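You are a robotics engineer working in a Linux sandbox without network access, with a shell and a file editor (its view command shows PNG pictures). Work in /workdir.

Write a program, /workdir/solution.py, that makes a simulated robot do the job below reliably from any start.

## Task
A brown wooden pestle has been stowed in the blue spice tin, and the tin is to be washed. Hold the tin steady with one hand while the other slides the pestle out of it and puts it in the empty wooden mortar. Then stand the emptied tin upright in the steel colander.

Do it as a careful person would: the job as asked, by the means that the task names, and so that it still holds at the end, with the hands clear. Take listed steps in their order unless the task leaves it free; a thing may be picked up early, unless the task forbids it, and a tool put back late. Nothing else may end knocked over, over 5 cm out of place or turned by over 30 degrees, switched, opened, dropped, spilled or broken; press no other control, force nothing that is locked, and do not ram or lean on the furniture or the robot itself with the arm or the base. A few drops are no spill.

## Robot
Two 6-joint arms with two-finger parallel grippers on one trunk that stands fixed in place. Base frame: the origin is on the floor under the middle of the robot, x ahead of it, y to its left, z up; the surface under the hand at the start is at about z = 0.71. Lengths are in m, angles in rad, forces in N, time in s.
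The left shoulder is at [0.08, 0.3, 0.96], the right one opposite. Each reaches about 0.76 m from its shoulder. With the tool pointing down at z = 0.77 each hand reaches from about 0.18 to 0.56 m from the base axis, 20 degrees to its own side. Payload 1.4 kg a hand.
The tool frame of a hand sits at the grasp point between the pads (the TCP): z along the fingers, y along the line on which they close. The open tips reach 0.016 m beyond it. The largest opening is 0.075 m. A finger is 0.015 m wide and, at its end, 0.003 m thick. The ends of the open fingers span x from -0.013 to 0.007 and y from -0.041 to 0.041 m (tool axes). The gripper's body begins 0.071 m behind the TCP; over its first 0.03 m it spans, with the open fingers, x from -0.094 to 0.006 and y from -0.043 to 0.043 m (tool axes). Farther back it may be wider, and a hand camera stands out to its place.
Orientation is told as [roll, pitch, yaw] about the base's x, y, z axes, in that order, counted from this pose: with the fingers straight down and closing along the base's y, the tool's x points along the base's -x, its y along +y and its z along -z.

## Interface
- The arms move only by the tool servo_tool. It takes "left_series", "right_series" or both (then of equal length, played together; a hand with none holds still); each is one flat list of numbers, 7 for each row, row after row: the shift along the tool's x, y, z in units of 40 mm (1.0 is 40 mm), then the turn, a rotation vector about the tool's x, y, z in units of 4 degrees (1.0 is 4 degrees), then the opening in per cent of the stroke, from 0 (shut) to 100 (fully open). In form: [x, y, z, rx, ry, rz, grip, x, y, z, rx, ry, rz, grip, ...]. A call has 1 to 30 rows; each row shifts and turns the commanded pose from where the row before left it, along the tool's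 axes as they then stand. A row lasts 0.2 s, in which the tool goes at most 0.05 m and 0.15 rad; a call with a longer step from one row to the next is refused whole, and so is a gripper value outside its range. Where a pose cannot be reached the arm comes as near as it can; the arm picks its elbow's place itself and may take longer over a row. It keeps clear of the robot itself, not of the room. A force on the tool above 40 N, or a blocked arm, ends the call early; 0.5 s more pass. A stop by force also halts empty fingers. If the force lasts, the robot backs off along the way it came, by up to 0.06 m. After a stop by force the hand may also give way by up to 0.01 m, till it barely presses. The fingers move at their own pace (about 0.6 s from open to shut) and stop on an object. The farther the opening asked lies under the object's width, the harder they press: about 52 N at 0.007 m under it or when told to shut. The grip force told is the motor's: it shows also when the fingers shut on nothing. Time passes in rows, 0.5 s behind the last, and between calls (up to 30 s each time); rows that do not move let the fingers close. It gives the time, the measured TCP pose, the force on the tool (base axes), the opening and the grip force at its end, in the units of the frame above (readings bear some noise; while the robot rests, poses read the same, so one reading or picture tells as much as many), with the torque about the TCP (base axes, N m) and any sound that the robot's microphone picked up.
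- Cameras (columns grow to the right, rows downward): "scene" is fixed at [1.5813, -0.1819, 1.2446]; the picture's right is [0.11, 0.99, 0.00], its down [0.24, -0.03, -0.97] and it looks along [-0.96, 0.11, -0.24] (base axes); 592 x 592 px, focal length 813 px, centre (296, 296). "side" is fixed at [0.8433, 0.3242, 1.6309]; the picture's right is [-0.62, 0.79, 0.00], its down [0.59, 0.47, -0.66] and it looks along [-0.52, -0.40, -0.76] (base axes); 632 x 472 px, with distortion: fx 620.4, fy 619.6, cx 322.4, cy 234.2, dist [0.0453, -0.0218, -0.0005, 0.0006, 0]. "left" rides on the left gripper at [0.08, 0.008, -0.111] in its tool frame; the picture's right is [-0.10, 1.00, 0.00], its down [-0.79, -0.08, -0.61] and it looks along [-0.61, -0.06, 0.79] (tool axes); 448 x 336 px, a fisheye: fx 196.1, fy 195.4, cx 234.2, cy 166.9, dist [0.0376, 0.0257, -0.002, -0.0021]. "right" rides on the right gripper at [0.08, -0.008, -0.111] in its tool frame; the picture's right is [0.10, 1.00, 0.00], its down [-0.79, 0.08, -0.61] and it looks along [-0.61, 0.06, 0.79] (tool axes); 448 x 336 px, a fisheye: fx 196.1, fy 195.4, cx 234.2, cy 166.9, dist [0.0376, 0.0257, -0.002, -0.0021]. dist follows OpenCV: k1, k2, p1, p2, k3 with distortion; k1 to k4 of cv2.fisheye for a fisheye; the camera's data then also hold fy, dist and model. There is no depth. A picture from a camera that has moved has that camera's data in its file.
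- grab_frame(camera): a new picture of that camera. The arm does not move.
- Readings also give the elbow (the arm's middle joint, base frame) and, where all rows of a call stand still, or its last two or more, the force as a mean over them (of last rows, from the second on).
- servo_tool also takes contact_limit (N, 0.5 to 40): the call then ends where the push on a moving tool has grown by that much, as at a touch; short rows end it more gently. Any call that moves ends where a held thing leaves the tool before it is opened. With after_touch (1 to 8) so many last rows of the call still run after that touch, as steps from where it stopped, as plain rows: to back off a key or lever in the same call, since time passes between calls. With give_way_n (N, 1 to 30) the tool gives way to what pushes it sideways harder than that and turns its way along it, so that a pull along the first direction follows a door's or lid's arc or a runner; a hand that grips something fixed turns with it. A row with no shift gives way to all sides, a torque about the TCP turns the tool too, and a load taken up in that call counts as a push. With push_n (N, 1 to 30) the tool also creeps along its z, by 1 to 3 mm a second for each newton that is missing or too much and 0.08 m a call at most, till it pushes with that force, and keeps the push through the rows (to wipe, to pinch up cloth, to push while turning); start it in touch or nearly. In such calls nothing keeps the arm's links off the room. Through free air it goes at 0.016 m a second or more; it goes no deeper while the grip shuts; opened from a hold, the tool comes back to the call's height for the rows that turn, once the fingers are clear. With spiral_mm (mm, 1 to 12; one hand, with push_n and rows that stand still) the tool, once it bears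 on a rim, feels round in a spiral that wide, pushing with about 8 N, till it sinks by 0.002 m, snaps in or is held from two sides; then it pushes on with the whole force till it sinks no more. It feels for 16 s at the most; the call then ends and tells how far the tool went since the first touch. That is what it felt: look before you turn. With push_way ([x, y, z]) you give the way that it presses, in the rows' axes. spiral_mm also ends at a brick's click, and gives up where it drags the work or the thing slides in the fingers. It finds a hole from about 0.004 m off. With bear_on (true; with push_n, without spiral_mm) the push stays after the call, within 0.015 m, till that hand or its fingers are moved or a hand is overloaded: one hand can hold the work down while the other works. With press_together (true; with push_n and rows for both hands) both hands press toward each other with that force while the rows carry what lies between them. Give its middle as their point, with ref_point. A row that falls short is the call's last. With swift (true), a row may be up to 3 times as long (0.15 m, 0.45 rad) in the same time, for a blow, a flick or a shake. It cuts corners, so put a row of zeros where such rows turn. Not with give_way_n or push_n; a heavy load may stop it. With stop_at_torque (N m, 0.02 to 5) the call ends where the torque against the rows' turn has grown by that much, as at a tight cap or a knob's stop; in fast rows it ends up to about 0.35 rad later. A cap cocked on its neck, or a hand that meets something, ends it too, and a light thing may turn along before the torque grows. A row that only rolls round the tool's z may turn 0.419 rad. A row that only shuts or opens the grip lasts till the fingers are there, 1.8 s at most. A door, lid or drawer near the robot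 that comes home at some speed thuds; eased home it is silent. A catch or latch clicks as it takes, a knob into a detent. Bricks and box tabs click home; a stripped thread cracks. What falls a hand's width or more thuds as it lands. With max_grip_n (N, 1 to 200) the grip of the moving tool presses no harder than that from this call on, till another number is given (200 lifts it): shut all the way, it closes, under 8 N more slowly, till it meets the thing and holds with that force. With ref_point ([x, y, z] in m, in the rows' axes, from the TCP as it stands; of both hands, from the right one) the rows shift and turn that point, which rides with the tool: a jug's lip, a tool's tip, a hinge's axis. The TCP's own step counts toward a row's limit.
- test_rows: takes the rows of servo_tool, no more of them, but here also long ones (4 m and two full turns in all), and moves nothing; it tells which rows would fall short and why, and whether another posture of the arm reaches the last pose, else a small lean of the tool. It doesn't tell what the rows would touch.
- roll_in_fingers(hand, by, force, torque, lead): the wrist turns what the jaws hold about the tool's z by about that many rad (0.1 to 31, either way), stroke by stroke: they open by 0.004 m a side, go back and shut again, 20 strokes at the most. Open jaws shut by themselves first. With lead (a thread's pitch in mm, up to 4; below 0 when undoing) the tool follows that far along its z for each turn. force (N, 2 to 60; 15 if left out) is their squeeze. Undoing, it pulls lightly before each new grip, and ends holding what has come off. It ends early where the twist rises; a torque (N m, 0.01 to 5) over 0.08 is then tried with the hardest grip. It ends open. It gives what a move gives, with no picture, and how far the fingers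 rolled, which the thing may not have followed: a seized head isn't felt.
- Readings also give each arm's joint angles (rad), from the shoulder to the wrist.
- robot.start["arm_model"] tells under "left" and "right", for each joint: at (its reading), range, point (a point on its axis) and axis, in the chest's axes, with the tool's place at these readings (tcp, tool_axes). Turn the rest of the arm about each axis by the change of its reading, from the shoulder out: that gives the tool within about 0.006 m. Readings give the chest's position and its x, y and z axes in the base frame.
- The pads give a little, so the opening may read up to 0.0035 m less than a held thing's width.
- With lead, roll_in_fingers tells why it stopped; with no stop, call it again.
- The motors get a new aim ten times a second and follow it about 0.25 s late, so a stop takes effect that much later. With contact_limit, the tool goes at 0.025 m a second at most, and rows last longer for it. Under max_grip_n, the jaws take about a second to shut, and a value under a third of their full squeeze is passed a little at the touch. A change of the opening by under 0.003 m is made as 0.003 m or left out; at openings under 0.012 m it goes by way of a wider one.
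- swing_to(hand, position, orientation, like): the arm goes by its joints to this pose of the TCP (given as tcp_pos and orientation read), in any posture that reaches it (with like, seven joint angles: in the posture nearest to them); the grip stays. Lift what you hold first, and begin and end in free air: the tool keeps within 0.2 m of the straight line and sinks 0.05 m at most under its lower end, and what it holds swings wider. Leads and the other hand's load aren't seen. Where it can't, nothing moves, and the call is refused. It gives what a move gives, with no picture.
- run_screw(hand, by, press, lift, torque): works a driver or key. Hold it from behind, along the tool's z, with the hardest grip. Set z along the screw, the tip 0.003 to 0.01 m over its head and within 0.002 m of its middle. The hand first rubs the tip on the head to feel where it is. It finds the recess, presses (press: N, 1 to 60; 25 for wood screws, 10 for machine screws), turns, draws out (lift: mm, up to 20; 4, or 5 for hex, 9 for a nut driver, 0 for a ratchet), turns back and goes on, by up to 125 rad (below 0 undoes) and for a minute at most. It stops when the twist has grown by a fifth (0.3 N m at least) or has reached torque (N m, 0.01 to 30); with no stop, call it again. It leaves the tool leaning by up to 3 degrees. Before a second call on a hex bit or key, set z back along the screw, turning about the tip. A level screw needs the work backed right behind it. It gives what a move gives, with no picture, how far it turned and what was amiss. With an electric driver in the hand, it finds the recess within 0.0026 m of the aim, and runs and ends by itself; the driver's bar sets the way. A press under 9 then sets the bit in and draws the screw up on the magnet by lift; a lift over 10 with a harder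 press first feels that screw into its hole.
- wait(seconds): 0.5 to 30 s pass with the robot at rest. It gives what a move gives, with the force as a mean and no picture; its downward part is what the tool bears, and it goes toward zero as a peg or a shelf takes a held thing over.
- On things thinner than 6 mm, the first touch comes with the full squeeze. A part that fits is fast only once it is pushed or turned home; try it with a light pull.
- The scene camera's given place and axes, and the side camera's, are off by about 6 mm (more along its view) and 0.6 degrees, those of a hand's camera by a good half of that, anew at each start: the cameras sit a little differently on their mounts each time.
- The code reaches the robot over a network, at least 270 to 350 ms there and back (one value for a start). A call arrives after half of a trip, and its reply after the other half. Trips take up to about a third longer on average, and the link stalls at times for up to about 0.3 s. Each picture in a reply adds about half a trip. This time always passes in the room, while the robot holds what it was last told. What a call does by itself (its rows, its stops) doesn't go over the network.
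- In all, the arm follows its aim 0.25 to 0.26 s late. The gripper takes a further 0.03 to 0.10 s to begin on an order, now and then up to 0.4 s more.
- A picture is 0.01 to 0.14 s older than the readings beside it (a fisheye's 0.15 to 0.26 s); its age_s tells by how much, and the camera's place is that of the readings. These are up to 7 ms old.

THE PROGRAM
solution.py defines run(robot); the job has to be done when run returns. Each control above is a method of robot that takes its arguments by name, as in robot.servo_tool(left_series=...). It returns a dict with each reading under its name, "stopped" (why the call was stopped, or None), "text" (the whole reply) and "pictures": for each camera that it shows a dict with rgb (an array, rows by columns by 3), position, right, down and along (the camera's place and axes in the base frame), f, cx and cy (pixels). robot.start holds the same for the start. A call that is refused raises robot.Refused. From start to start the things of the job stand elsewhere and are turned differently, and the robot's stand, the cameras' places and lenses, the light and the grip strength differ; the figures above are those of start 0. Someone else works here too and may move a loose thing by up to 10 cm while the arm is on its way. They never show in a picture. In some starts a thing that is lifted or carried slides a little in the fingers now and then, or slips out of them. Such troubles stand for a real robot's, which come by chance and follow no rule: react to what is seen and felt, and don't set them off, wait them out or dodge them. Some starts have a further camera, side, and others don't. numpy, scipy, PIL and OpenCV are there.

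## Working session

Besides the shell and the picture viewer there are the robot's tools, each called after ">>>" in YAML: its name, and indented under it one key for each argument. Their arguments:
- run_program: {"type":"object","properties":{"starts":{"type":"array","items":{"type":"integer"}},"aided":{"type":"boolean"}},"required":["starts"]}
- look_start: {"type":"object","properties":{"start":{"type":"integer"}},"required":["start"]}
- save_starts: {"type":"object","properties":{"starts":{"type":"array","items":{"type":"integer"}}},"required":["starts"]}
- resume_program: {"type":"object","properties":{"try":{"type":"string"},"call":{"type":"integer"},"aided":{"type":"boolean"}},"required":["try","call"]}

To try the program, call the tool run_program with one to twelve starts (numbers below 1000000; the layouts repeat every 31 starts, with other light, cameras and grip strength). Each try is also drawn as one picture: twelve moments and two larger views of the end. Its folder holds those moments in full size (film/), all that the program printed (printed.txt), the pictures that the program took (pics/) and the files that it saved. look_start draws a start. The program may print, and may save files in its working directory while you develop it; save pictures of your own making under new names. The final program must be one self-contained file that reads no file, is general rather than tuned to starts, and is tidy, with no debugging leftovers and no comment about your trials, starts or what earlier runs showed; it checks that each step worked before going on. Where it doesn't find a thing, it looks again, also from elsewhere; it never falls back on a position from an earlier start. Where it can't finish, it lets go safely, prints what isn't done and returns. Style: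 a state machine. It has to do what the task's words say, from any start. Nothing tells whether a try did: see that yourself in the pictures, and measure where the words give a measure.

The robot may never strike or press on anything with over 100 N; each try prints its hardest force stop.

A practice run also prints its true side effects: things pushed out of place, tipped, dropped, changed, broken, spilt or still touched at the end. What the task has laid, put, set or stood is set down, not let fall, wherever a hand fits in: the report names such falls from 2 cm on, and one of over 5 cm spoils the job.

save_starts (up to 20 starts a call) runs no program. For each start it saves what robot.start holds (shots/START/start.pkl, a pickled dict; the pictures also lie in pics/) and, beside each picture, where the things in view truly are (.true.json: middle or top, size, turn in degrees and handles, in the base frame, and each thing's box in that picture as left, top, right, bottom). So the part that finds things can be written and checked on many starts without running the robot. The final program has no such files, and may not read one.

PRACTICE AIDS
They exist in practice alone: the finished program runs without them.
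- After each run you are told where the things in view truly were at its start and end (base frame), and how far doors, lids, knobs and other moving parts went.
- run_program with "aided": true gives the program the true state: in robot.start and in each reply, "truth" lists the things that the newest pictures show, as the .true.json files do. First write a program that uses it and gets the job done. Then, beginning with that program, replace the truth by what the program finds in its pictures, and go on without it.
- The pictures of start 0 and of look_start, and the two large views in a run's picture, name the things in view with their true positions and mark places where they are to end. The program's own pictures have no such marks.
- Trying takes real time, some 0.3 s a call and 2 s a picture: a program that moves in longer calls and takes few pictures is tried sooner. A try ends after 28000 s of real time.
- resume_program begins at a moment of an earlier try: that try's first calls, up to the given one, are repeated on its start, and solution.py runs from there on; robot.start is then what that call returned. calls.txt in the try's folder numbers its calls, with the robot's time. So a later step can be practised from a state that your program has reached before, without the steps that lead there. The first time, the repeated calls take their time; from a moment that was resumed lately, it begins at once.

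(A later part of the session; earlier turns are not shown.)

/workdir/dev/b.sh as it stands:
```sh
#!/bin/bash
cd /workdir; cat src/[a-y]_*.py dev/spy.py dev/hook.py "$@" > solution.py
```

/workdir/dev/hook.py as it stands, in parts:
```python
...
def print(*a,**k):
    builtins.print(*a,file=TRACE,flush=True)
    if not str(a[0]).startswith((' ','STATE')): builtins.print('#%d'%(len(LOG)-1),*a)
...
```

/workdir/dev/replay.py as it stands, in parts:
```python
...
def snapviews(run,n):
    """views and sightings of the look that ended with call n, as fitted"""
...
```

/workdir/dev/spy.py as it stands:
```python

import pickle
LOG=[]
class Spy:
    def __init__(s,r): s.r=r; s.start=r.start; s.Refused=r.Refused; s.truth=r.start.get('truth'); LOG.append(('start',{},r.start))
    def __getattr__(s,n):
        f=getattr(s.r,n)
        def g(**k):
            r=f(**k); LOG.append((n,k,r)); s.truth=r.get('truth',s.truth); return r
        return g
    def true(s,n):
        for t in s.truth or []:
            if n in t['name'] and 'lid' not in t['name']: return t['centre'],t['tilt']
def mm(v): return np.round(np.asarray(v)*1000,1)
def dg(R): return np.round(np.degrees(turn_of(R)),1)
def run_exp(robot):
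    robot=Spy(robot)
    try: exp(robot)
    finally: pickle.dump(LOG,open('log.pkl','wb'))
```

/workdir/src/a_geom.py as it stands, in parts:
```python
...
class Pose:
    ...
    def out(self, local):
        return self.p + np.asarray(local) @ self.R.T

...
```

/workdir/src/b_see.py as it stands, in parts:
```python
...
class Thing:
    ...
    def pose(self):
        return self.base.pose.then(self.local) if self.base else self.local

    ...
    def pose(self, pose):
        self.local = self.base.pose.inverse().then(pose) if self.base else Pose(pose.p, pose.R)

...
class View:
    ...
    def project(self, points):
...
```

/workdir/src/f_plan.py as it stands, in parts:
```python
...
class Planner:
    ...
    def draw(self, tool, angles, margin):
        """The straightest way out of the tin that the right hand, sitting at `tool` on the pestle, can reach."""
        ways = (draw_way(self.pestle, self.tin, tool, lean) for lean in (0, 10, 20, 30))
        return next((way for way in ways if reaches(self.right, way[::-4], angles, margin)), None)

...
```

View /workdir/runs/017_start211/film.png

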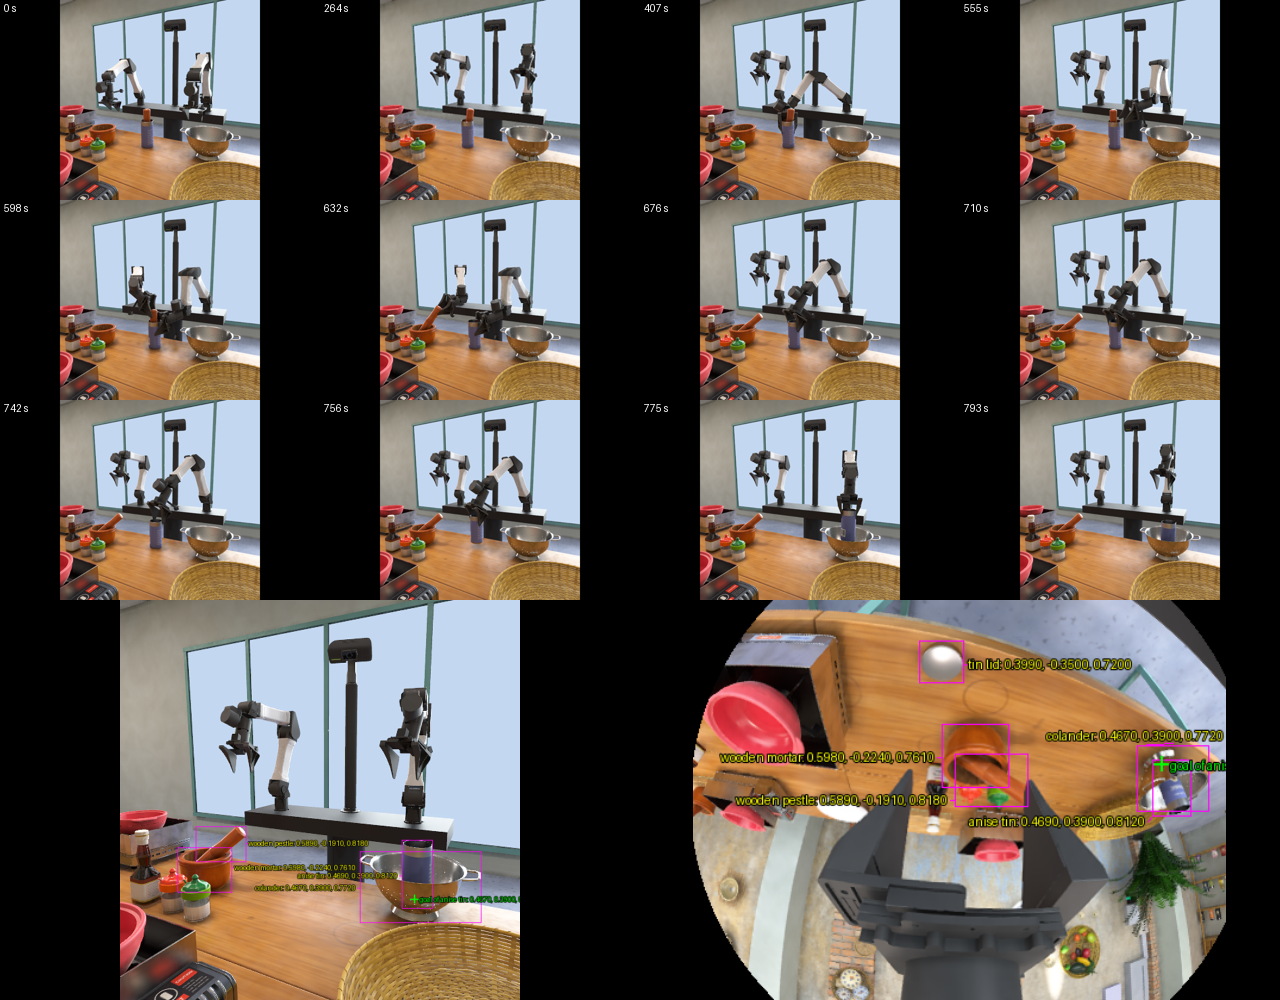

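```bash
cd /workdir; cp solution.py dev/final_017.py; ls runs/017_start211 runs/017_start211/pics | head -20; sed -n 1,70p runs/017_start211/calls.txt | cut -c1-150; bash dev/b.sh
```

```text
runs/017_start211:
calls.txt
film
film.png
pics
printed.txt
solution.py

runs/017_start211/pics:
000_left.json
000_left.png
000_right.json
000_right.png
000_scene.json
000_scene.png
000_side.json
000_side.png
001_scene.json
001_scene.png
002_side.json
1 0.3 s grab_frame
2 0.9 s grab_frame
3 1.4 s grab_frame
4 1.9 s grab_frame
5 7.3 s servo_tool
6 19.2 s servo_tool
7 25.6 s servo_tool
8 26.0 s grab_frame
9 26.5 s grab_frame
10 27.1 s grab_frame
11 30.1 s servo_tool
12 30.6 s grab_frame
13 31.1 s grab_frame
14 31.6 s grab_frame
15 34.5 s servo_tool
16 34.9 s grab_frame
17 35.5 s grab_frame
18 36.0 s grab_frame
19 38.1 s servo_tool
20 38.5 s grab_frame
21 39.1 s grab_frame
22 39.6 s grab_frame
23 41.7 s servo_tool
24 42.1 s grab_frame
25 42.6 s grab_frame
26 43.2 s grab_frame
27 45.4 s servo_tool
28 45.9 s grab_frame
29 46.4 s grab_frame
30 47.0 s grab_frame
31 50.5 s servo_tool
32 55.0 s servo_tool
33 55.3 s grab_frame
34 55.9 s grab_frame
35 56.4 s grab_frame
36 58.4 s servo_tool
37 58.9 s grab_frame
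38 59.5 s grab_frame
39 60.0 s grab_frame
40 62.0 s servo_tool
41 62.4 s grab_frame
42 63.0 s grab_frame
43 63.5 s grab_frame
44 65.4 s servo_tool
45 65.8 s grab_frame
46 66.4 s grab_frame
47 66.9 s grab_frame
48 69.5 s servo_tool
49 71.4 s servo_tool
50 73.5 s servo_tool
51 78.1 s servo_tool
52 78.6 s grab_frame
53 79.1 s grab_frame
54 79.7 s grab_frame
55 80.1 s grab_frame
56 84.3 s servo_tool
57 86.3 s servo_tool
58 94.0 s servo_tool
59 94.4 s grab_frame
60 95.0 s grab_frame
61 95.7 s grab_frame
62 96.2 s grab_frame
63 107.6 s servo_tool
64 113.3 s servo_tool
65 113.7 s grab_frame
66 114.3 s grab_frame
67 114.9 s grab_frame
68 117.8 s servo_tool
69 118.1 s grab_frame
70 118.7 s grab_frame
```

>>> run_program:
  starts: [211,204,203]
  aided: true

```text
start 211: the program ran to its end; ended at 276 s after 190 calls; force stops 0; side effects: none; picture: runs/018_start211/film.png
truly, at the start (base frame, m): anise tin middle [0.519, 0.05, 0.79], turned -90.0 degrees; wooden pestle middle [0.519, 0.05, 0.826], turned -90.0 degrees; wooden mortar middle [0.598, -0.224, 0.761], turned -82.0 degrees; colander middle [0.467, 0.39, 0.772], turned -90.0 degrees; tin lid middle [0.399, -0.35, 0.72], turned -90.0 degrees; bottle cap middle [0.753, -0.292, 0.902], turned -90.0 degrees; fish sauce bottle middle [0.753, -0.292, 0.81], turned -90.0 degrees; jar lid middle [0.744, -0.192, 0.785], turned -20.0 degrees; wind guard middle [0.5, -0.665, 0.809], turned -90.0 degrees; sugar jar middle [0.743, -0.192, 0.746], turned -20.0 degrees; clay pot middle [0.495, -0.685, 0.844], turned -115.0 degrees; jar lid middle [0.748, -0.103, 0.785], turned -80.0 degrees; gas stove middle [0.499, -0.713, 0.76], turned -90.0 degrees; salt jar middle [0.748, -0.102, 0.746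], turned -80.0 degrees
truly, at the end (base frame, m): anise tin middle [0.473, 0.388, 0.812], turned -56.0 degrees; wooden pestle middle [0.566, -0.211, 0.818], turned 111.0 degrees; wooden mortar middle [0.598, -0.224, 0.761], turned -82.0 degrees; colander middle [0.467, 0.39, 0.772], turned -90.0 degrees; tin lid middle [0.399, -0.35, 0.72], turned -90.0 degrees
#48 grip_pestle: the right hand missed the pestle
#77 draw_pestle: the pestle slipped out of the right hand
#190 Done: the pestle is in the mortar and the tin stands in the colander.

start 204: the program ran to its end; ended at 190 s after 137 calls; force stops 0; side effects: none; picture: runs/018_start204/film.png
truly, at the start (base frame, m): anise tin middle [0.59, -0.045, 0.79], turned -90.0 degrees; wooden pestle middle [0.59, -0.045, 0.826], turned -90.0 degrees; wooden mortar middle [0.625, -0.352, 0.761], turned -101.0 degrees; colander middle [0.529, 0.312, 0.772], turned 95.0 degrees
truly, at the end (base frame, m): anise tin middle [0.543, 0.312, 0.812], turned -68.0 degrees; wooden pestle middle [0.627, -0.387, 0.818], turned 166.0 degrees; wooden mortar middle [0.625, -0.352, 0.761], turned -101.0 degrees; colander middle [0.529, 0.312, 0.772], turned 95.0 degrees; tin lid middle [0.47, -0.445, 0.72], turned -90.0 degrees
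#137 Done: the pestle is in the mortar and the tin stands in the colander.

start 203: the program ran to its end; ended at 299 s after 183 calls; force stops 0; side effects: none; picture: runs/018_start203/film.png
truly, at the start (base frame, m): anise tin middle [0.501, 0.0, 0.79], turned -90.0 degrees; wooden pestle middle [0.501, 0.0, 0.826], turned -90.0 degrees; wooden mortar middle [0.456, -0.205, 0.761], turned -154.0 degrees; colander middle [0.4, 0.26, 0.772], turned 87.0 degrees; tin lid middle [0.381, -0.4, 0.72], turned -90.0 degrees; bottle cap middle [0.735, -0.342, 0.902], turned -90.0 degrees; jar lid middle [0.726, -0.242, 0.785], turned -20.0 degrees; fish sauce bottle middle [0.735, -0.342, 0.81], turned -90.0 degrees; sugar jar middle [0.725, -0.242, 0.746], turned -20.0 degrees; jar lid middle [0.73, -0.153, 0.785], turned -80.0 degrees; salt jar middle [0.73, -0.152, 0.746], turned -80.0 degrees; wind guard middle [0.45, -0.715, 0.809], turned -90.0 degrees; clay pot middle [0.445, -0.735, 0.844], turned -115.0 degrees
truly, at the end (base frame, m): anise tin middle [0.354, 0.291, 0.817], turned -83.0 degrees; wooden pestle middle [0.448, -0.239, 0.818], turned -142.0 degrees; wooden mortar middle [0.456, -0.205, 0.761], turned -154.0 degrees; colander middle [0.4, 0.26, 0.772], turned 87.0 degrees; tin lid middle [0.381, -0.4, 0.72], turned -90.0 degrees
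#109 take_tin: the tin slid in the fingers
#150 place_tin: the tin slipped out of the left hand
#157 not found: tin
#167 bring_tin: no hand can get at the tin
#171 bring_tin: no hand can get at the tin
#175 bring_tin: no hand can get at the tin
#179 bring_tin: no hand can get at the tin
#183 Not done: the tin does not stand in the colander.
```

```bash
cd /workdir; sed -n '1,/STATE place_pestle/p' runs/018_start211/trace.txt | cut -c1-230 | sed 's/mor [^|]*| col [^|]*| //'
```

```text
STATE survey #0 cpu 1
  #4 look tin 0.57 e[4, 2, 0] t0/0 | pes 0.65 e[2, 7, -5] t3/0 l[5, 0, -6][-1.8, -2.3, -2.0] r[7, 6, -2][-1.3, 3.0, -1.7]
  #4 look tin 0.57 e[3, 3, 0] t0/0 | pes 0.66 e[2, 7, -5] t3/0 l[5, 0, -6][-1.8, -2.3, -2.0] r[8, 7, -2][-1.3, 3.0, -1.7]
STATE hold_tin #4 cpu 3
  #5 r n8 at [ 0.301 -0.32   1.051] miss [-1.6 -0.2 -0.5] [-0.1 -0.2 -0. ] F [2.4, 0.6, 3.0] w 0.075 
 take tin left h 0.1 az -50 pitch 14 cost 0.67
  #7 l n23 at [0.487 0.094 0.95 ] miss [ 3.6 -0.5 -1.4] [-0.   0.8 -0.3] F [-4.1, 2.3, 0.4] w 0.075 
  #10 look tin 0.61 e[3, 3, 0] t0/0 | pes 0.58 e[2, 7, -6] t3/0 l[5, -6, 5][1.2, -3.5, -1.7]
  #11 l n8 at [0.49  0.092 0.884] miss [-1.7  0.6  1.3] [-0.  -0.1  0.3] F [1.6, -0.6, 0.6] w 0.075 
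  #14 look tin 0.61 e[4, 3, 0] t0/0 | pes 0.52 e[2, 7, -7] t3/0 l[1, 0, 11][1.8, -2.7, -1.2]
  #15 l n7 at [0.487 0.091 0.822] miss [ 0.8 -1.9  0.4] [ 0.6  0.1 -0.3] F [-2.0, 0.5, 2.7] w 0.075 
  #18 look tin 0.57 e[3, 2, 0] t0/0 | pes 0.57 e[2, 7, -7] t3/0 l[0, 3, 12][1.9, -2.9, -0.9]
  #19 l n3 at [0.506 0.075 0.819] miss [-2.4  1.8  0.4] [-0.2 -0.7  0.4] F [-2.2, 1.7, 2.0] w 0.075 
  #22 look tin 0.59 e[3, 3, 0] t0/0 | pes 0.60 e[2, 7, -7] t3/0 l[0, 4, 11][1.9, -2.8, -1.1]
  #23 l n3 at [0.521 0.055 0.811] miss [-0.1  0.7  1. ] [-0.2 -0.   0.1] F [-2.7, 2.0, 3.4] w 0.075 
  #26 look tin 0.56 e[3, 2, 0] t0/0 | pes 0.71 e[2, 7, -7] t3/0 l[0, 4, 11][1.1, -3.3, -1.6]
  #30 look tin 0.58 e[3, 2, 0] t0/0 | pes 0.69 e[2, 7, -8] t3/0 l[1, 5, 11][0.9, -3.5, -1.5]
 took 0.0708 54.3
STATE grip_pestle #30 cpu 17
 take pestle right h 0.192 az 90 pitch 25 cost 0.63
  #32 r n15 at [0.525 0.005 0.959] miss [ 1.  -0.4  2.1] [0.2 0.2 0.1] F [-4.0, -0.4, -0.9] w 0.0651 
  #35 look tin 0.59 e[3, 2, 0] t0/0 | pes 0.64 e[0, 6, -7] t4/0 r[7, 13, -22][0.4, 4.6, 0.3]
  #36 r n2 at [0.523 0.004 0.923] miss [-1.5  1.1 -0.3] [-0.4 -0.3 -0.5] F [10.2, 3.1, -0.3] w 0.0651 
  #39 look tin 0.59 e[3, 2, 0] t0/0 | pes 0.65 e[1, 6, -7] t4/0 r[6, 17, -23][0.4, 4.7, 0.3]
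  #40 r n3 at [0.526 0.026 0.914] miss [-2.9 -1.8 -0.6] [-0.1 -0.3  0.2] F [-1.3, -1.9, 0.8] w 0.0651 
  #43 look tin 0.59 e[3, 2, 0] t0/0 | pes 0.68 e[1, 6, -8] t4/0 r[8, 15, -20][0.7, 4.5, 0.1]
  #44 r n3 at [0.524 0.048 0.898] miss [1.7 0.8 0.1] [-0.   0.1  0.2] F [-8.1, -3.2, 0.4] w 0.0651 
  #47 look tin 0.57 e[3, 2, 0] t0/0 | pes 0.52 e[1, 6, -8] t4/0 r[8, 14, -17][0.6, 4.2, 0.1]
grip_pestle: the right hand missed the pestle
STATE recover #48 cpu 21
  #50 r n6 at [ 0.523 -0.004  0.921] miss [3.  2.1 1.2] [-0.4  0.6  0.5] F [2.1, 1.9, -1.4] w 0.0747 
  #51 r n16 at [ 0.301 -0.322  1.051] miss [-1.2 -1.9 -0. ] [-0.  -0.9 -0. ] F [-2.2, -0.4, -2.4] w 0.0747 
STATE survey #51 cpu 21
  #55 look tin 0.56 e[3, 2, 0] t0/0 | pes 0.79 e[2, 8, -8] t3/5 l[1, 5, 11][0.8, -3.6, -1.2] r[15, 13, -11][-0.0, 4.8, -1.7]
  #55 look tin 0.56 e[3, 2, 0] t0/0 | pes 0.78 e[2, 9, -8] t3/5 l[1, 5, 11][0.8, -3.6, -1.2] r[15, 13, -11][-0.0, 4.8, -1.6]
STATE grip_pestle #55 cpu 22
 take pestle right h 0.192 az 90 pitch 35 cost 1.49
  #57 r n17 at [0.526 0.024 0.968] miss [0.4 4.5 2.3] [-0.2 -0.   0.1] F [-6.7, -3.0, -1.9] w 0.0646 
  #60 look tin 0.58 e[3, 2, 0] t0/0 | pes 0.74 e[2, 8, -8] t3/5 r[7, 9, -28][-0.2, 4.7, -0.6]
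  #61 r n3 at [0.531 0.024 0.932] miss [-3.3 -1.2  0.3] [-0.2 -0.3 -0.3] F [2.4, 0.7, 1.7] w 0.0646 
  #64 look tin 0.54 e[3, 3, 0] t0/0 | pes 0.75 e[2, 8, -8] t3/5 r[5, 12, -25][-0.5, 4.8, -0.4]
  #65 r n3 at [0.529 0.043 0.916] miss [-1.9  0.7  1.3] [-0.3 -0.4 -0.1] F [1.0, -1.6, 1.2] w 0.0646 
  #68 look tin 0.53 e[3, 3, 0] t0/0 | pes 0.70 e[2, 8, -8] t3/5 r[6, 11, -23][-0.3, 4.6, -0.3]
  #69 r n3 at [0.53  0.06  0.899] miss [ 2.2 -0.9 -1.1] [ 0.1 -0.2 -0. ] F [0.2, -1.0, 1.9] w 0.0646 
  #72 look tin 0.53 e[3, 3, 0] t0/0 | pes 0.52 e[2, 8, -8] t3/5 r[6, 10, -20][0.2, 4.2, -0.4]
  #76 look tin 0.51 e[3, 2, 0] t0/0 | pes 0.38 e[2, 6, -8] t2/5 r[6, 10, -20][0.1, 4.0, -0.4]
 took 0.0368 55.5
STATE draw_pestle #76 cpu 26
  #77 r n20 at [ 0.526 -0.019  1.08 ] miss [4.6 0.8 2. ] [0.4 0.5 0.1] F [-0.2, 0.0, -0.3] w 0.0 stopped in row 20 (right hand): the held thing left the tool; the commanded pose is now the measured one
draw_pestle: the pestle slipped out of the right hand
STATE recover #77 cpu 26
  #79 r n6 at [ 0.527 -0.071  1.091] miss [ 4.1 -3.7  1.7] [-0.   0.2  0.1] F [9.8, -1.3, 4.5] w 0.0745 
  #80 r n16 at [ 0.295 -0.321  1.054] miss [ 3.2 -0.  -6.3] [-0.2 -0.7 -0.1] F [1.1, 1.0, -1.0] w 0.0745 
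STATE survey #80 cpu 27
  #84 look tin 0.56 e[4, 3, 0] t0/0 | pes 0.09 e[-2, -27, 178] t20/7 l[1, 4, 10][0.7, -3.7, -1.1] r[18, 12, -10][0.1, 4.8, -1.5]
  #84 look tin 0.56 e[3, 3, 0] t0/0 | pes 0.09 e[-2, -27, 177] t20/7 l[1, 4, 10][0.7, -3.7, -1.0] r[17, 12, -11][0.1, 4.8, -1.5]
  #84 look tin 0.56 e[3, 3, 0] t0/0 | pes 0.66 e[-6, -2, -4] t2/7 l[1, 4, 10][0.7, -3.7, -1.0] r[16, 11, -11][0.1, 4.7, -1.5]
  #84 look tin 0.55 e[3, 3, 0] t0/0 | pes 0.08 e[68, -259, 6] t40/7 l[1, 4, 10][0.7, -3.7, -1.1] r[17, 12, -10][0.0, 4.8, -1.5]
  #84 look tin 0.56 e[3, 2, 0] t0/0 | pes 0.23 e[40, -289, -89] t88/7 l[1, 4, 10][1.0, -3.5, -1.5] r[17, 12, -11][0.1, 4.7, -1.5]
STATE grip_pestle #84 cpu 40
 take pestle right h 0.204 az 0 pitch 45 cost 1.27
  #86 r n18 at [0.472 0.045 0.987] miss [2.7 2.9 4. ] [-0.   1.1 -0.2] F [-4.7, -7.2, -2.1] w 0.0646 
  #89 look tin 0.58 e[3, 3, 0] t0/0 | pes 0.63 e[-6, -2, -4] t2/7 r[13, -8, -16][-3.2, 0.9, -1.3]
  #90 r n4 at [0.474 0.041 0.955] miss [-3.8 -1.2 -0.6] [-0.3 -0.9  0.1] F [-0.8, 0.2, 1.5] w 0.0646 
  #93 look tin 0.61 e[4, 3, 0] t0/0 | pes 0.58 e[-6, -2, -5] t2/7 r[12, -7, -17][-3.3, 0.9, -1.4]
  #94 r n3 at [0.489 0.041 0.933] miss [ 1.1 -1.3  1.1] [ 0.3 -0.   0. ] F [-5.6, -5.5, -1.7] w 0.0646 
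  #97 look tin 0.61 e[3, 3, 0] t0/0 | pes 0.49 e[-6, -2, -5] t2/8 r[11, -7, -17][-3.2, 0.9, -1.5]
  #98 r n3 at [0.506 0.041 0.915] miss [ 0.9 -1.  -0.9] [ 0.2  0.1 -0.1] F [-5.6, -3.8, 0.1] w 0.0646 
  #101 look tin 0.62 e[4, 3, 0] t0/0 | pes 0.53 e[-6, -1, -6] t2/8 r[9, -7, -16][-3.0, 1.1, -1.4]
  #105 look tin 0.61 e[4, 3, 0] t0/0 | pes 0.51 e[-5, 0, -7] t2/7 r[9, -7, -16][-3.1, 1.2, -1.5]
 took 0.0416 55.0
STATE draw_pestle #105 cpu 44
  #106 r n20 at [0.442 0.049 1.08 ] miss [21.1 -0.7  4.4] [ 0.6  3.1 -2.6] F [6.8, 8.7, 2.2] w 0.0416 
  #109 look tin 0.59 e[3, 3, 0] t0/0 | pes 0.68 e[4, 2, -4] t22/23 ih[-7, 1, 207] r[10, -5, -20][-3.0, 0.6, -1.0]
  #110 r n4 at [0.443 0.047 1.095] miss [ 1.6 -0.2  0.2] [ 0.1 -0.  -0.2] F [1.3, -0.6, -4.5] w 0.0416 
  #113 look tin 0.56 e[3, 3, 0] t0/0 | pes 0.70 e[0, 0, -5] t23/21 ih[1, 2, 207] r[11, -7, -20][-2.8, 0.8, -0.6]
STATE place_pestle #113 cpu 45
```

```bash
cd /workdir; sed -n '/STATE take_tin/,$p' runs/018_start203/trace.txt | cut -c1-250 | sed 's/mor [^|]*| //; s/| pes [^l]*l/| l/' | awk '!/look/ || NR>25' | head -75
```

```text
STATE take_tin #80 cpu 35
  #82 l n6 at [ 0.444 -0.006  0.814] miss [-4.1 -0.7 -1.6] [ 0.2 -0.1 -0.2] F [3.1, -1.2, -3.6] w 0.0749 
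 take tin left h 0.108 az -10 pitch 55 cost 0.13
  #84 l n27 at [0.468 0.007 0.881] miss [ 3.   0.6 -0.3] [-0.4 -0.  -0. ] F [-5.3, 2.4, 0.1] w 0.0749 
  #88 l n3 at [0.473 0.003 0.864] miss [-3.  -1.4  0.2] [ 0.4 -0.1 -0.2] F [3.0, -3.4, 0.8] w 0.0749 
  #92 l n3 at [0.482 0.005 0.841] miss [ 3.4  1.4 -0.2] [-0.2  0.4  0.2] F [-4.0, 3.0, 1.0] w 0.0749 
  #96 l n3 at [0.5   0.001 0.821] miss [0.5 1.2 0.4] [-0.1  0.1  0.4] F [-7.2, 5.0, 1.4] w 0.0749 
 took 0.0701 55.4
  #104 l n4 at [0.498 0.002 0.853] miss [4.1 1.5 0.4] [-0.1  0.7  0.2] F [4.0, -2.6, -2.0] w 0.067 
  #108 l n4 at [0.499 0.001 0.848] miss [ -8.8  -0.9 -11.2] [ 0.1 -0.2  0. ] F [-2.5, 1.5, -0.1] w 0.0667 stopped in row 3 (left hand): the force on the tool changed by as much as was asked; the commanded pose now lies on the row's line, as far along
take_tin: the tin slid in the fingers
STATE recover #109 cpu 40
  #110 l n6 at [0.47  0.006 0.893] miss [-2.  -1.   1.9] [ 0.  -0.2 -0.2] F [5.3, -2.8, -1.0] w 0.0749 
  #111 l n20 at [0.301 0.322 1.053] miss [-1.5  2.  -2.8] [-0.1 -0.6  0.1] F [2.9, -1.1, 4.1] w 0.0749 
STATE survey #111 cpu 40
STATE take_tin #115 cpu 41
 take tin left h 0.108 az -10 pitch 55 cost 0.13
  #117 l n21 at [0.458 0.01  0.876] miss [ 7.7 -0.1  1.9] [-0.   1.1  0.2] F [-3.4, 3.5, 0.0] w 0.0749 
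  #120 look col 0.59 e[-2, -2, -2] | tin 0.51 e[-1, -1, 0] t0/0 | l[-6, -7, 1][0.0, -2.3, 0.9]
  #121 l n3 at [0.464 0.009 0.863] miss [-0.8  0.1 -0.2] [0.  0.1 0. ] F [-5.9, 3.1, -0.9] w 0.0749 
  #124 look col 0.58 e[-2, -2, -2] | tin 0.51 e[0, -1, 0] t0/0 | l[-5, -7, 1][-0.2, -2.5, 0.8]
  #125 l n3 at [0.477 0.008 0.843] miss [ 0.6  1.8 -0.5] [-0.2  0.  -0.1] F [-6.7, 3.2, 0.5] w 0.0749 
  #128 look col 0.58 e[-2, -2, -2] | tin 0.53 e[0, -1, 0] t0/0 | l[-5, -6, 1][-0.3, -2.2, 0.5]
  #129 l n3 at [0.494 0.003 0.822] miss [-1.4 -0.3 -0. ] [ 0.1 -0.1  0. ] F [-5.8, 3.3, -0.2] w 0.0749 
  #132 look col 0.56 e[-2, -2, -2] | tin 0.48 e[-1, -1, 0] t0/0 | l[-6, -5, 1][-0.2, -2.1, -0.0]
  #136 look col 0.56 e[-2, -2, -2] | tin 0.49 e[-1, 0, 0] t0/0 | l[-6, -5, 1][-0.3, -2.0, -0.1]
 took 0.0667 54.6
  #137 l n4 at [0.491 0.006 0.852] miss [6.5 1.7 2.8] [-0.4  0.8  0.1] F [-0.7, 1.0, -4.2] w 0.0667 
  #140 look col 0.56 e[-2, -2, -2] | tin 0.57 e[-1, 0, -7] t0/1 ih[1, 0, 117] | l[-5, -4, -1][-0.7, -1.2, 0.0]
STATE place_tin #140 cpu 45
 place tin [0.    0.    0.022] az -10 lean 0 cost 0.02
  #142 l n33 at [0.396 0.256 0.977] miss [-0.2 -1.7 -4.4] [ 0.4 -0.8 -0.5] F [3.1, -0.9, 0.9] w 0.0667 
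  #145 look col 0.43 e[-2, -2, -2] | tin 0.71 e[0, -3, -2] t1/1 ih[1, 0, 116] | l[-1, -4, 4][1.0, 0.1, 0.8]
  #146 l n2 at [0.399 0.257 0.972] miss [ 0.4 -0.6  0.6] [-0.1  0.2  0.2] F [1.6, -2.0, 0.5] w 0.0667 
  #149 look col 0.44 e[-2, -2, -2] | tin 0.70 e[0, -4, -2] t0/1 ih[1, 0, 116] | l[-1, -4, 4][1.0, 0.1, 0.7]
  #150 l n7 at [0.402 0.257 0.922] miss [-10.1  -0.2 -10.2] [ 0.2 -0.2  0.3] F [-1.0, -0.4, -1.0] w 0.0 stopped in row 6 (left hand): the held thing left the tool; the commanded pose is now the measured one
place_tin: the tin slipped out of the left hand
STATE recover #150 cpu 48
  #152 l n6 at [0.373 0.262 0.968] miss [0.2 0.3 0. ] [-0.1 -0.1 -0. ] F [0.4, -1.6, -2.1] w 0.0749 
  #153 l n8 at [0.3   0.32  1.046] miss [1.8 0.4 3.2] [ 0.2  0.8 -0. ] F [-1.1, -1.9, -1.8] w 0.0749 
STATE survey #153 cpu 48
  #157 look col 0.60 e[-2, -3, -2] | tin 0.06 e[-9, -1, 69] t0/36 | l[3, 1, -3][1.1, -1.2, 0.1] r[8, 4, -7][3.0, -1.7, 0.1]
  #157 look col 0.60 e[-2, -3, -2] | tin 0.07 e[-10, 0, 69] t0/36 | l[3, 1, -3][1.1, -1.2, 0.1] r[8, 4, -7][3.0, -1.7, 0.1]
  #157 look col 0.60 e[-2, -3, -2] | tin 0.13 e[-19, 16, -5] t7/36 | l[3, 1, -3][1.1, -1.2, 0.1] r[8, 4, -7][3.1, -1.7, 0.1]
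  #157 look col 0.59 e[-2, -3, -2] | tin 0.19 e[-7, 19, 3] t32/36 | l[3, 1, -3][1.1, -1.2, 0.0] r[8, 4, -7][3.0, -1.7, 0.1]
  #157 look col 0.59 e[-2, -2, -2] | tin 0.08 e[-10, 5, -16] t60/36 | l[3, 1, -3][1.1, -1.2, 0.1] r[8, 4, -7][3.1, -1.7, 0.1]
  #157 look col 0.60 e[-2, -3, -2] | tin 0.07 e[-11, 17, -31] t76/36 | l[3, 1, -3][1.1, -1.2, 0.0] r[8, 4, -7][3.1, -1.7, 0.1]
  #157 look col 0.60 e[-2, -3, -2] | tin 0.09 e[-26, 23, -27] t0/36 | l[3, 1, -3][1.1, -1.2, 0.1] r[8, 4, -7][3.0, -1.7, 0.1]
  #157 look col 0.59 e[-1, -3, -2] | tin 0.10 e[-111, 15, -69] t89/36 | l[3, 1, -3][1.1, -1.2, 0.0] r[8, 4, -7][3.1, -1.7, 0.1]
not found: tin
STATE look_elsewhere #157 cpu 60
  #158 l n1 at [0.304 0.327 1.04 ] miss [-0.7  1.  -0.8] [-0.1 -0.1  0. ] F [-2.1, -1.1, -2.8] w 0.0749 
  #159 l n4 at [0.359 0.319 1.07 ] miss [ 0.8 -0.8 -0.6] [ 0.1  0.1 -0. ] F [-0.1, -0.1, -0.2] w 0.0749 
  #160 r n1 at [ 0.306 -0.323  1.044] miss [-1.7  0.  -1.6] [ 0.1 -0.4 -0.2] F [-0.3, 0.1, 0.1] w 0.0749 
  #161 r n3 at [ 0.361 -0.32   1.062] miss [3.2 0.1 7.1] [-0.6  1.3  0.4] F [-4.9, -0.2, -4.4] w 0.0749 
STATE survey #161 cpu 61
  #165 look col 0.63 e[-1, -3, -2] | tin 0.07 e[-9, 3, 69] t0/36 | l[1, 1, -3][0.7, -1.3, 0.2] r[6, 4, -10][3.1, -1.1, 0.1]
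  #165 look col 0.63 e[-1, -3, -2] | tin 0.07 e[-9, 4, 69] t0/36 | l[1, 2, -3][0.6, -1.2, 0.2] r[6, 4, -10][3.1, -1.1, 0.1]
  #165 look col 0.63 e[-1, -3, -2] | tin 0.04 e[45, -7, 69] t0/36 | l[2, 2, -3][0.6, -1.1, 0.1] r[6, 4, -10][3.1, -1.1, 0.1]
  #165 look col 0.63 e[-1, -3, -2] | tin 0.13 e[-26, 22, -5] t6/36 | l[2, 2, -3][0.6, -1.1, 0.1] r[7, 4, -10][3.1, -1.1, 0.1]
  #165 look col 0.63 e[-2, -2, -2] | tin 0.32 e[-5, 0, -3] t37/36 | l[-1, 2, -3][0.6, -1.5, 0.2] r[7, 4, -10][3.1, -1.1, 0.1]
  #165 look col 0.63 e[-2, -3, -2] | tin 0.18 e[3, -7, -13] t58/36 | l[2, 2, -3][0.6, -1.1, 0.1] r[6, 4, -10][3.1, -1.1, 0.1]
  #165 look col 0.63 e[-2, -3, -2] | tin 0.11 e[-14, 4, -33] t77/36 | l[2, 2, -3][0.6, -1.1, 0.1] r[6, 4, -10][3.1, -1.1, 0.1]
  #165 look col 0.63 e[-1, -3, -2] | tin 0.12 e[-37, 35, -27] t0/36 | l[2, 2, -3][0.6, -1.1, 0.1] r[7, 4, -10][3.1, -1.1, 0.1]
  #165 look col 0.63 e[-1, -3, -2] | tin 0.10 e[-86, 38, -72] t91/36 | l[2, 2, -3][0.6, -1.1, 0.1] r[6, 4, -10][3.1, -1.2, 0.1]
STATE take_tin #165 cpu 73
STATE bring_tin #165 cpu 73
  #166 l n3 at [0.3   0.319 1.055] miss [-2.4 -0.7 -3.8] [-0.3 -1.4  0.2] F [3.3, -1.1, 3.9] w 0.0749 
  #167 r n3 at [ 0.302 -0.32   1.055] miss [-4.  -0.8 -3.6] [ 0.9 -0.9  0.3] F [3.8, 0.2, 3.9] w 0.0749 
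bring_tin: no hand can get at the tin
STATE recover #167 cpu 74
STATE survey #167 cpu 74
  #171 look col 0.60 e[-2, -2, -2] | tin 0.29 e[-4, 0, -3] t37/36 | l[2, 2, -4][0.9, -1.3, 0.1] r[8, 5, -11][3.2, -1.1, 0.2]
  #171 look col 0.59 e[-2, -2, -2] | tin 0.29 e[-4, -1, -3] t37/36 | l[2, 1, -4][0.9, -1.3, 0.1] r[8, 5, -11][3.3, -1.1, 0.2]
  #171 look col 0.59 e[-2, -2, -2] | tin 0.12 e[-19, 16, -5] t7/36 | l[3, 1, -3][0.9, -1.2, 0.1] r[8, 5, -11][3.2, -1.1, 0.2]
```

View /workdir/runs/018_start203/film.png

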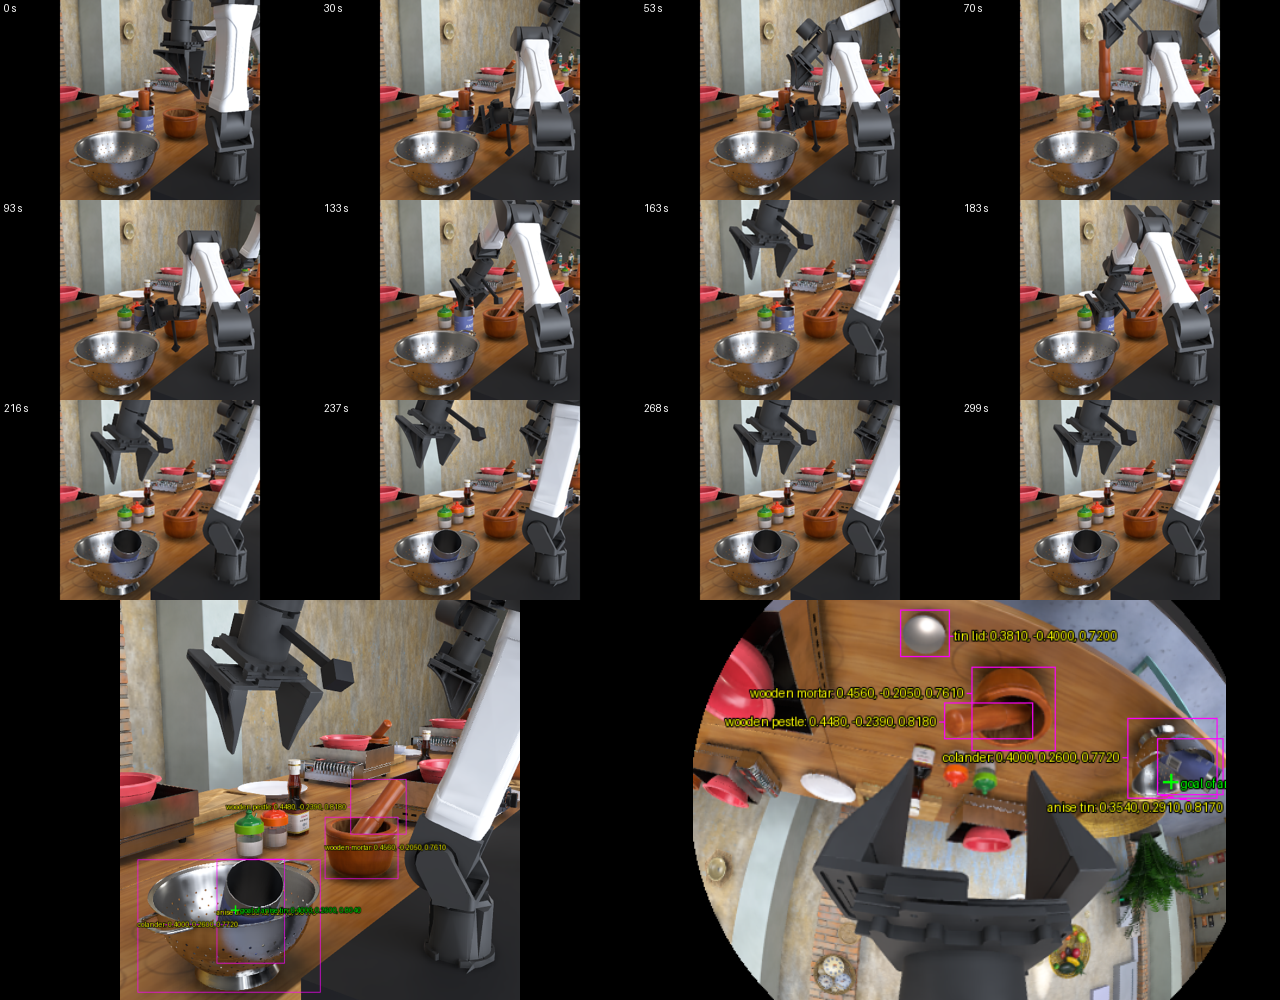

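```bash
cd /workdir/dev; cat x8.py; python - <<'E'
from replay import *
L=pickle.load(open('/workdir/runs/018_start211/log.pkl','rb'))
for i in (44,47,48,49,69,73,76,77,102):
    n,k,r=L[i]; print(i,n,r.get('right_grip_width'),r.get('right_grasp_force'),r.get('right_wrist_force'),[ (t['centre'],t['tilt']) for t in r.get('truth') or [] if t['name']=='wooden pestle'])
rows=[]
for n in (47,72,76,105):
    V,T,S,L=snapviews('018_start211',n)
    ims=[]
    for c,v in V.items():
        p=v.project(T['pestle'].pose.out([0,0,0.19])).astype(int); w=70 if c!='right' else 140
        k=3 if c!='right' else 2
        x0,y0=max(0,p[0]-w),max(0,p[1]-w)
        im=draw(v,S,k,(x0,y0,x0+2*w,y0+2*w)); ims.append(cv2.resize(im,(420,420)))
    rows.append(np.hstack(ims))
cv2.imwrite('m1.png',np.vstack(rows))
E
```

```text
from replay import *
import os
run=sys.argv[1]; ims=[]
for n in map(int,sys.argv[2:]):
    V,T,S,L=snapviews(run,n)
    row_=[]
    for c,v in V.items():
        im=draw(v,S,2)
        if c in('scene','side'):
            p=v.project(T[os.environ.get('T','pestle')].pose.out([0,0,0.1]))*2; x,y=int(np.clip(p[0]-280,0,im.shape[1]-560)),int(np.clip(p[1]-280,0,im.shape[0]-560)); im=im[y:y+560,x:x+560]
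        else: im=cv2.resize(im,(746,560),interpolation=cv2.INTER_AREA)
        row_.append(im)
    ims.append(np.hstack(row_))
w=max(i.shape[1] for i in ims)
cv2.imwrite('m1.png',np.vstack([np.pad(i,((0,0),(0,w-i.shape[1]),(0,0))) for i in ims]))
44 servo_tool 0.0651 0.1 [-8.1, -3.2, 0.4] [([0.521, 0.05, 0.826], 0)]
47 grab_frame None None None [([0.521, 0.05, 0.826], 0)]
48 servo_tool 0.0 38.9 [-1.5, -1.0, 0.3] [([0.521, 0.058, 0.826], 5)]
49 servo_tool 0.0747 0.1 [-3.3, -1.9, 0.1] [([0.523, 0.057, 0.826], 5)]
69 servo_tool 0.0646 0.0 [0.2, -1.0, 1.9] [([0.523, 0.057, 0.826], 5)]
73 servo_tool 0.0368 55.5 [-4.3, -3.1, 0.1] [([0.521, 0.058, 0.826], 5)]
76 grab_frame None None None [([0.521, 0.058, 0.826], 5)]
77 servo_tool 0.0 31.1 [-0.2, 0.0, -0.3] [([0.518, 0.044, 0.826], 7)]
102 servo_tool 0.0416 55.0 [-3.4, -2.8, -0.3] [([0.518, 0.045, 0.826], 7)]
```

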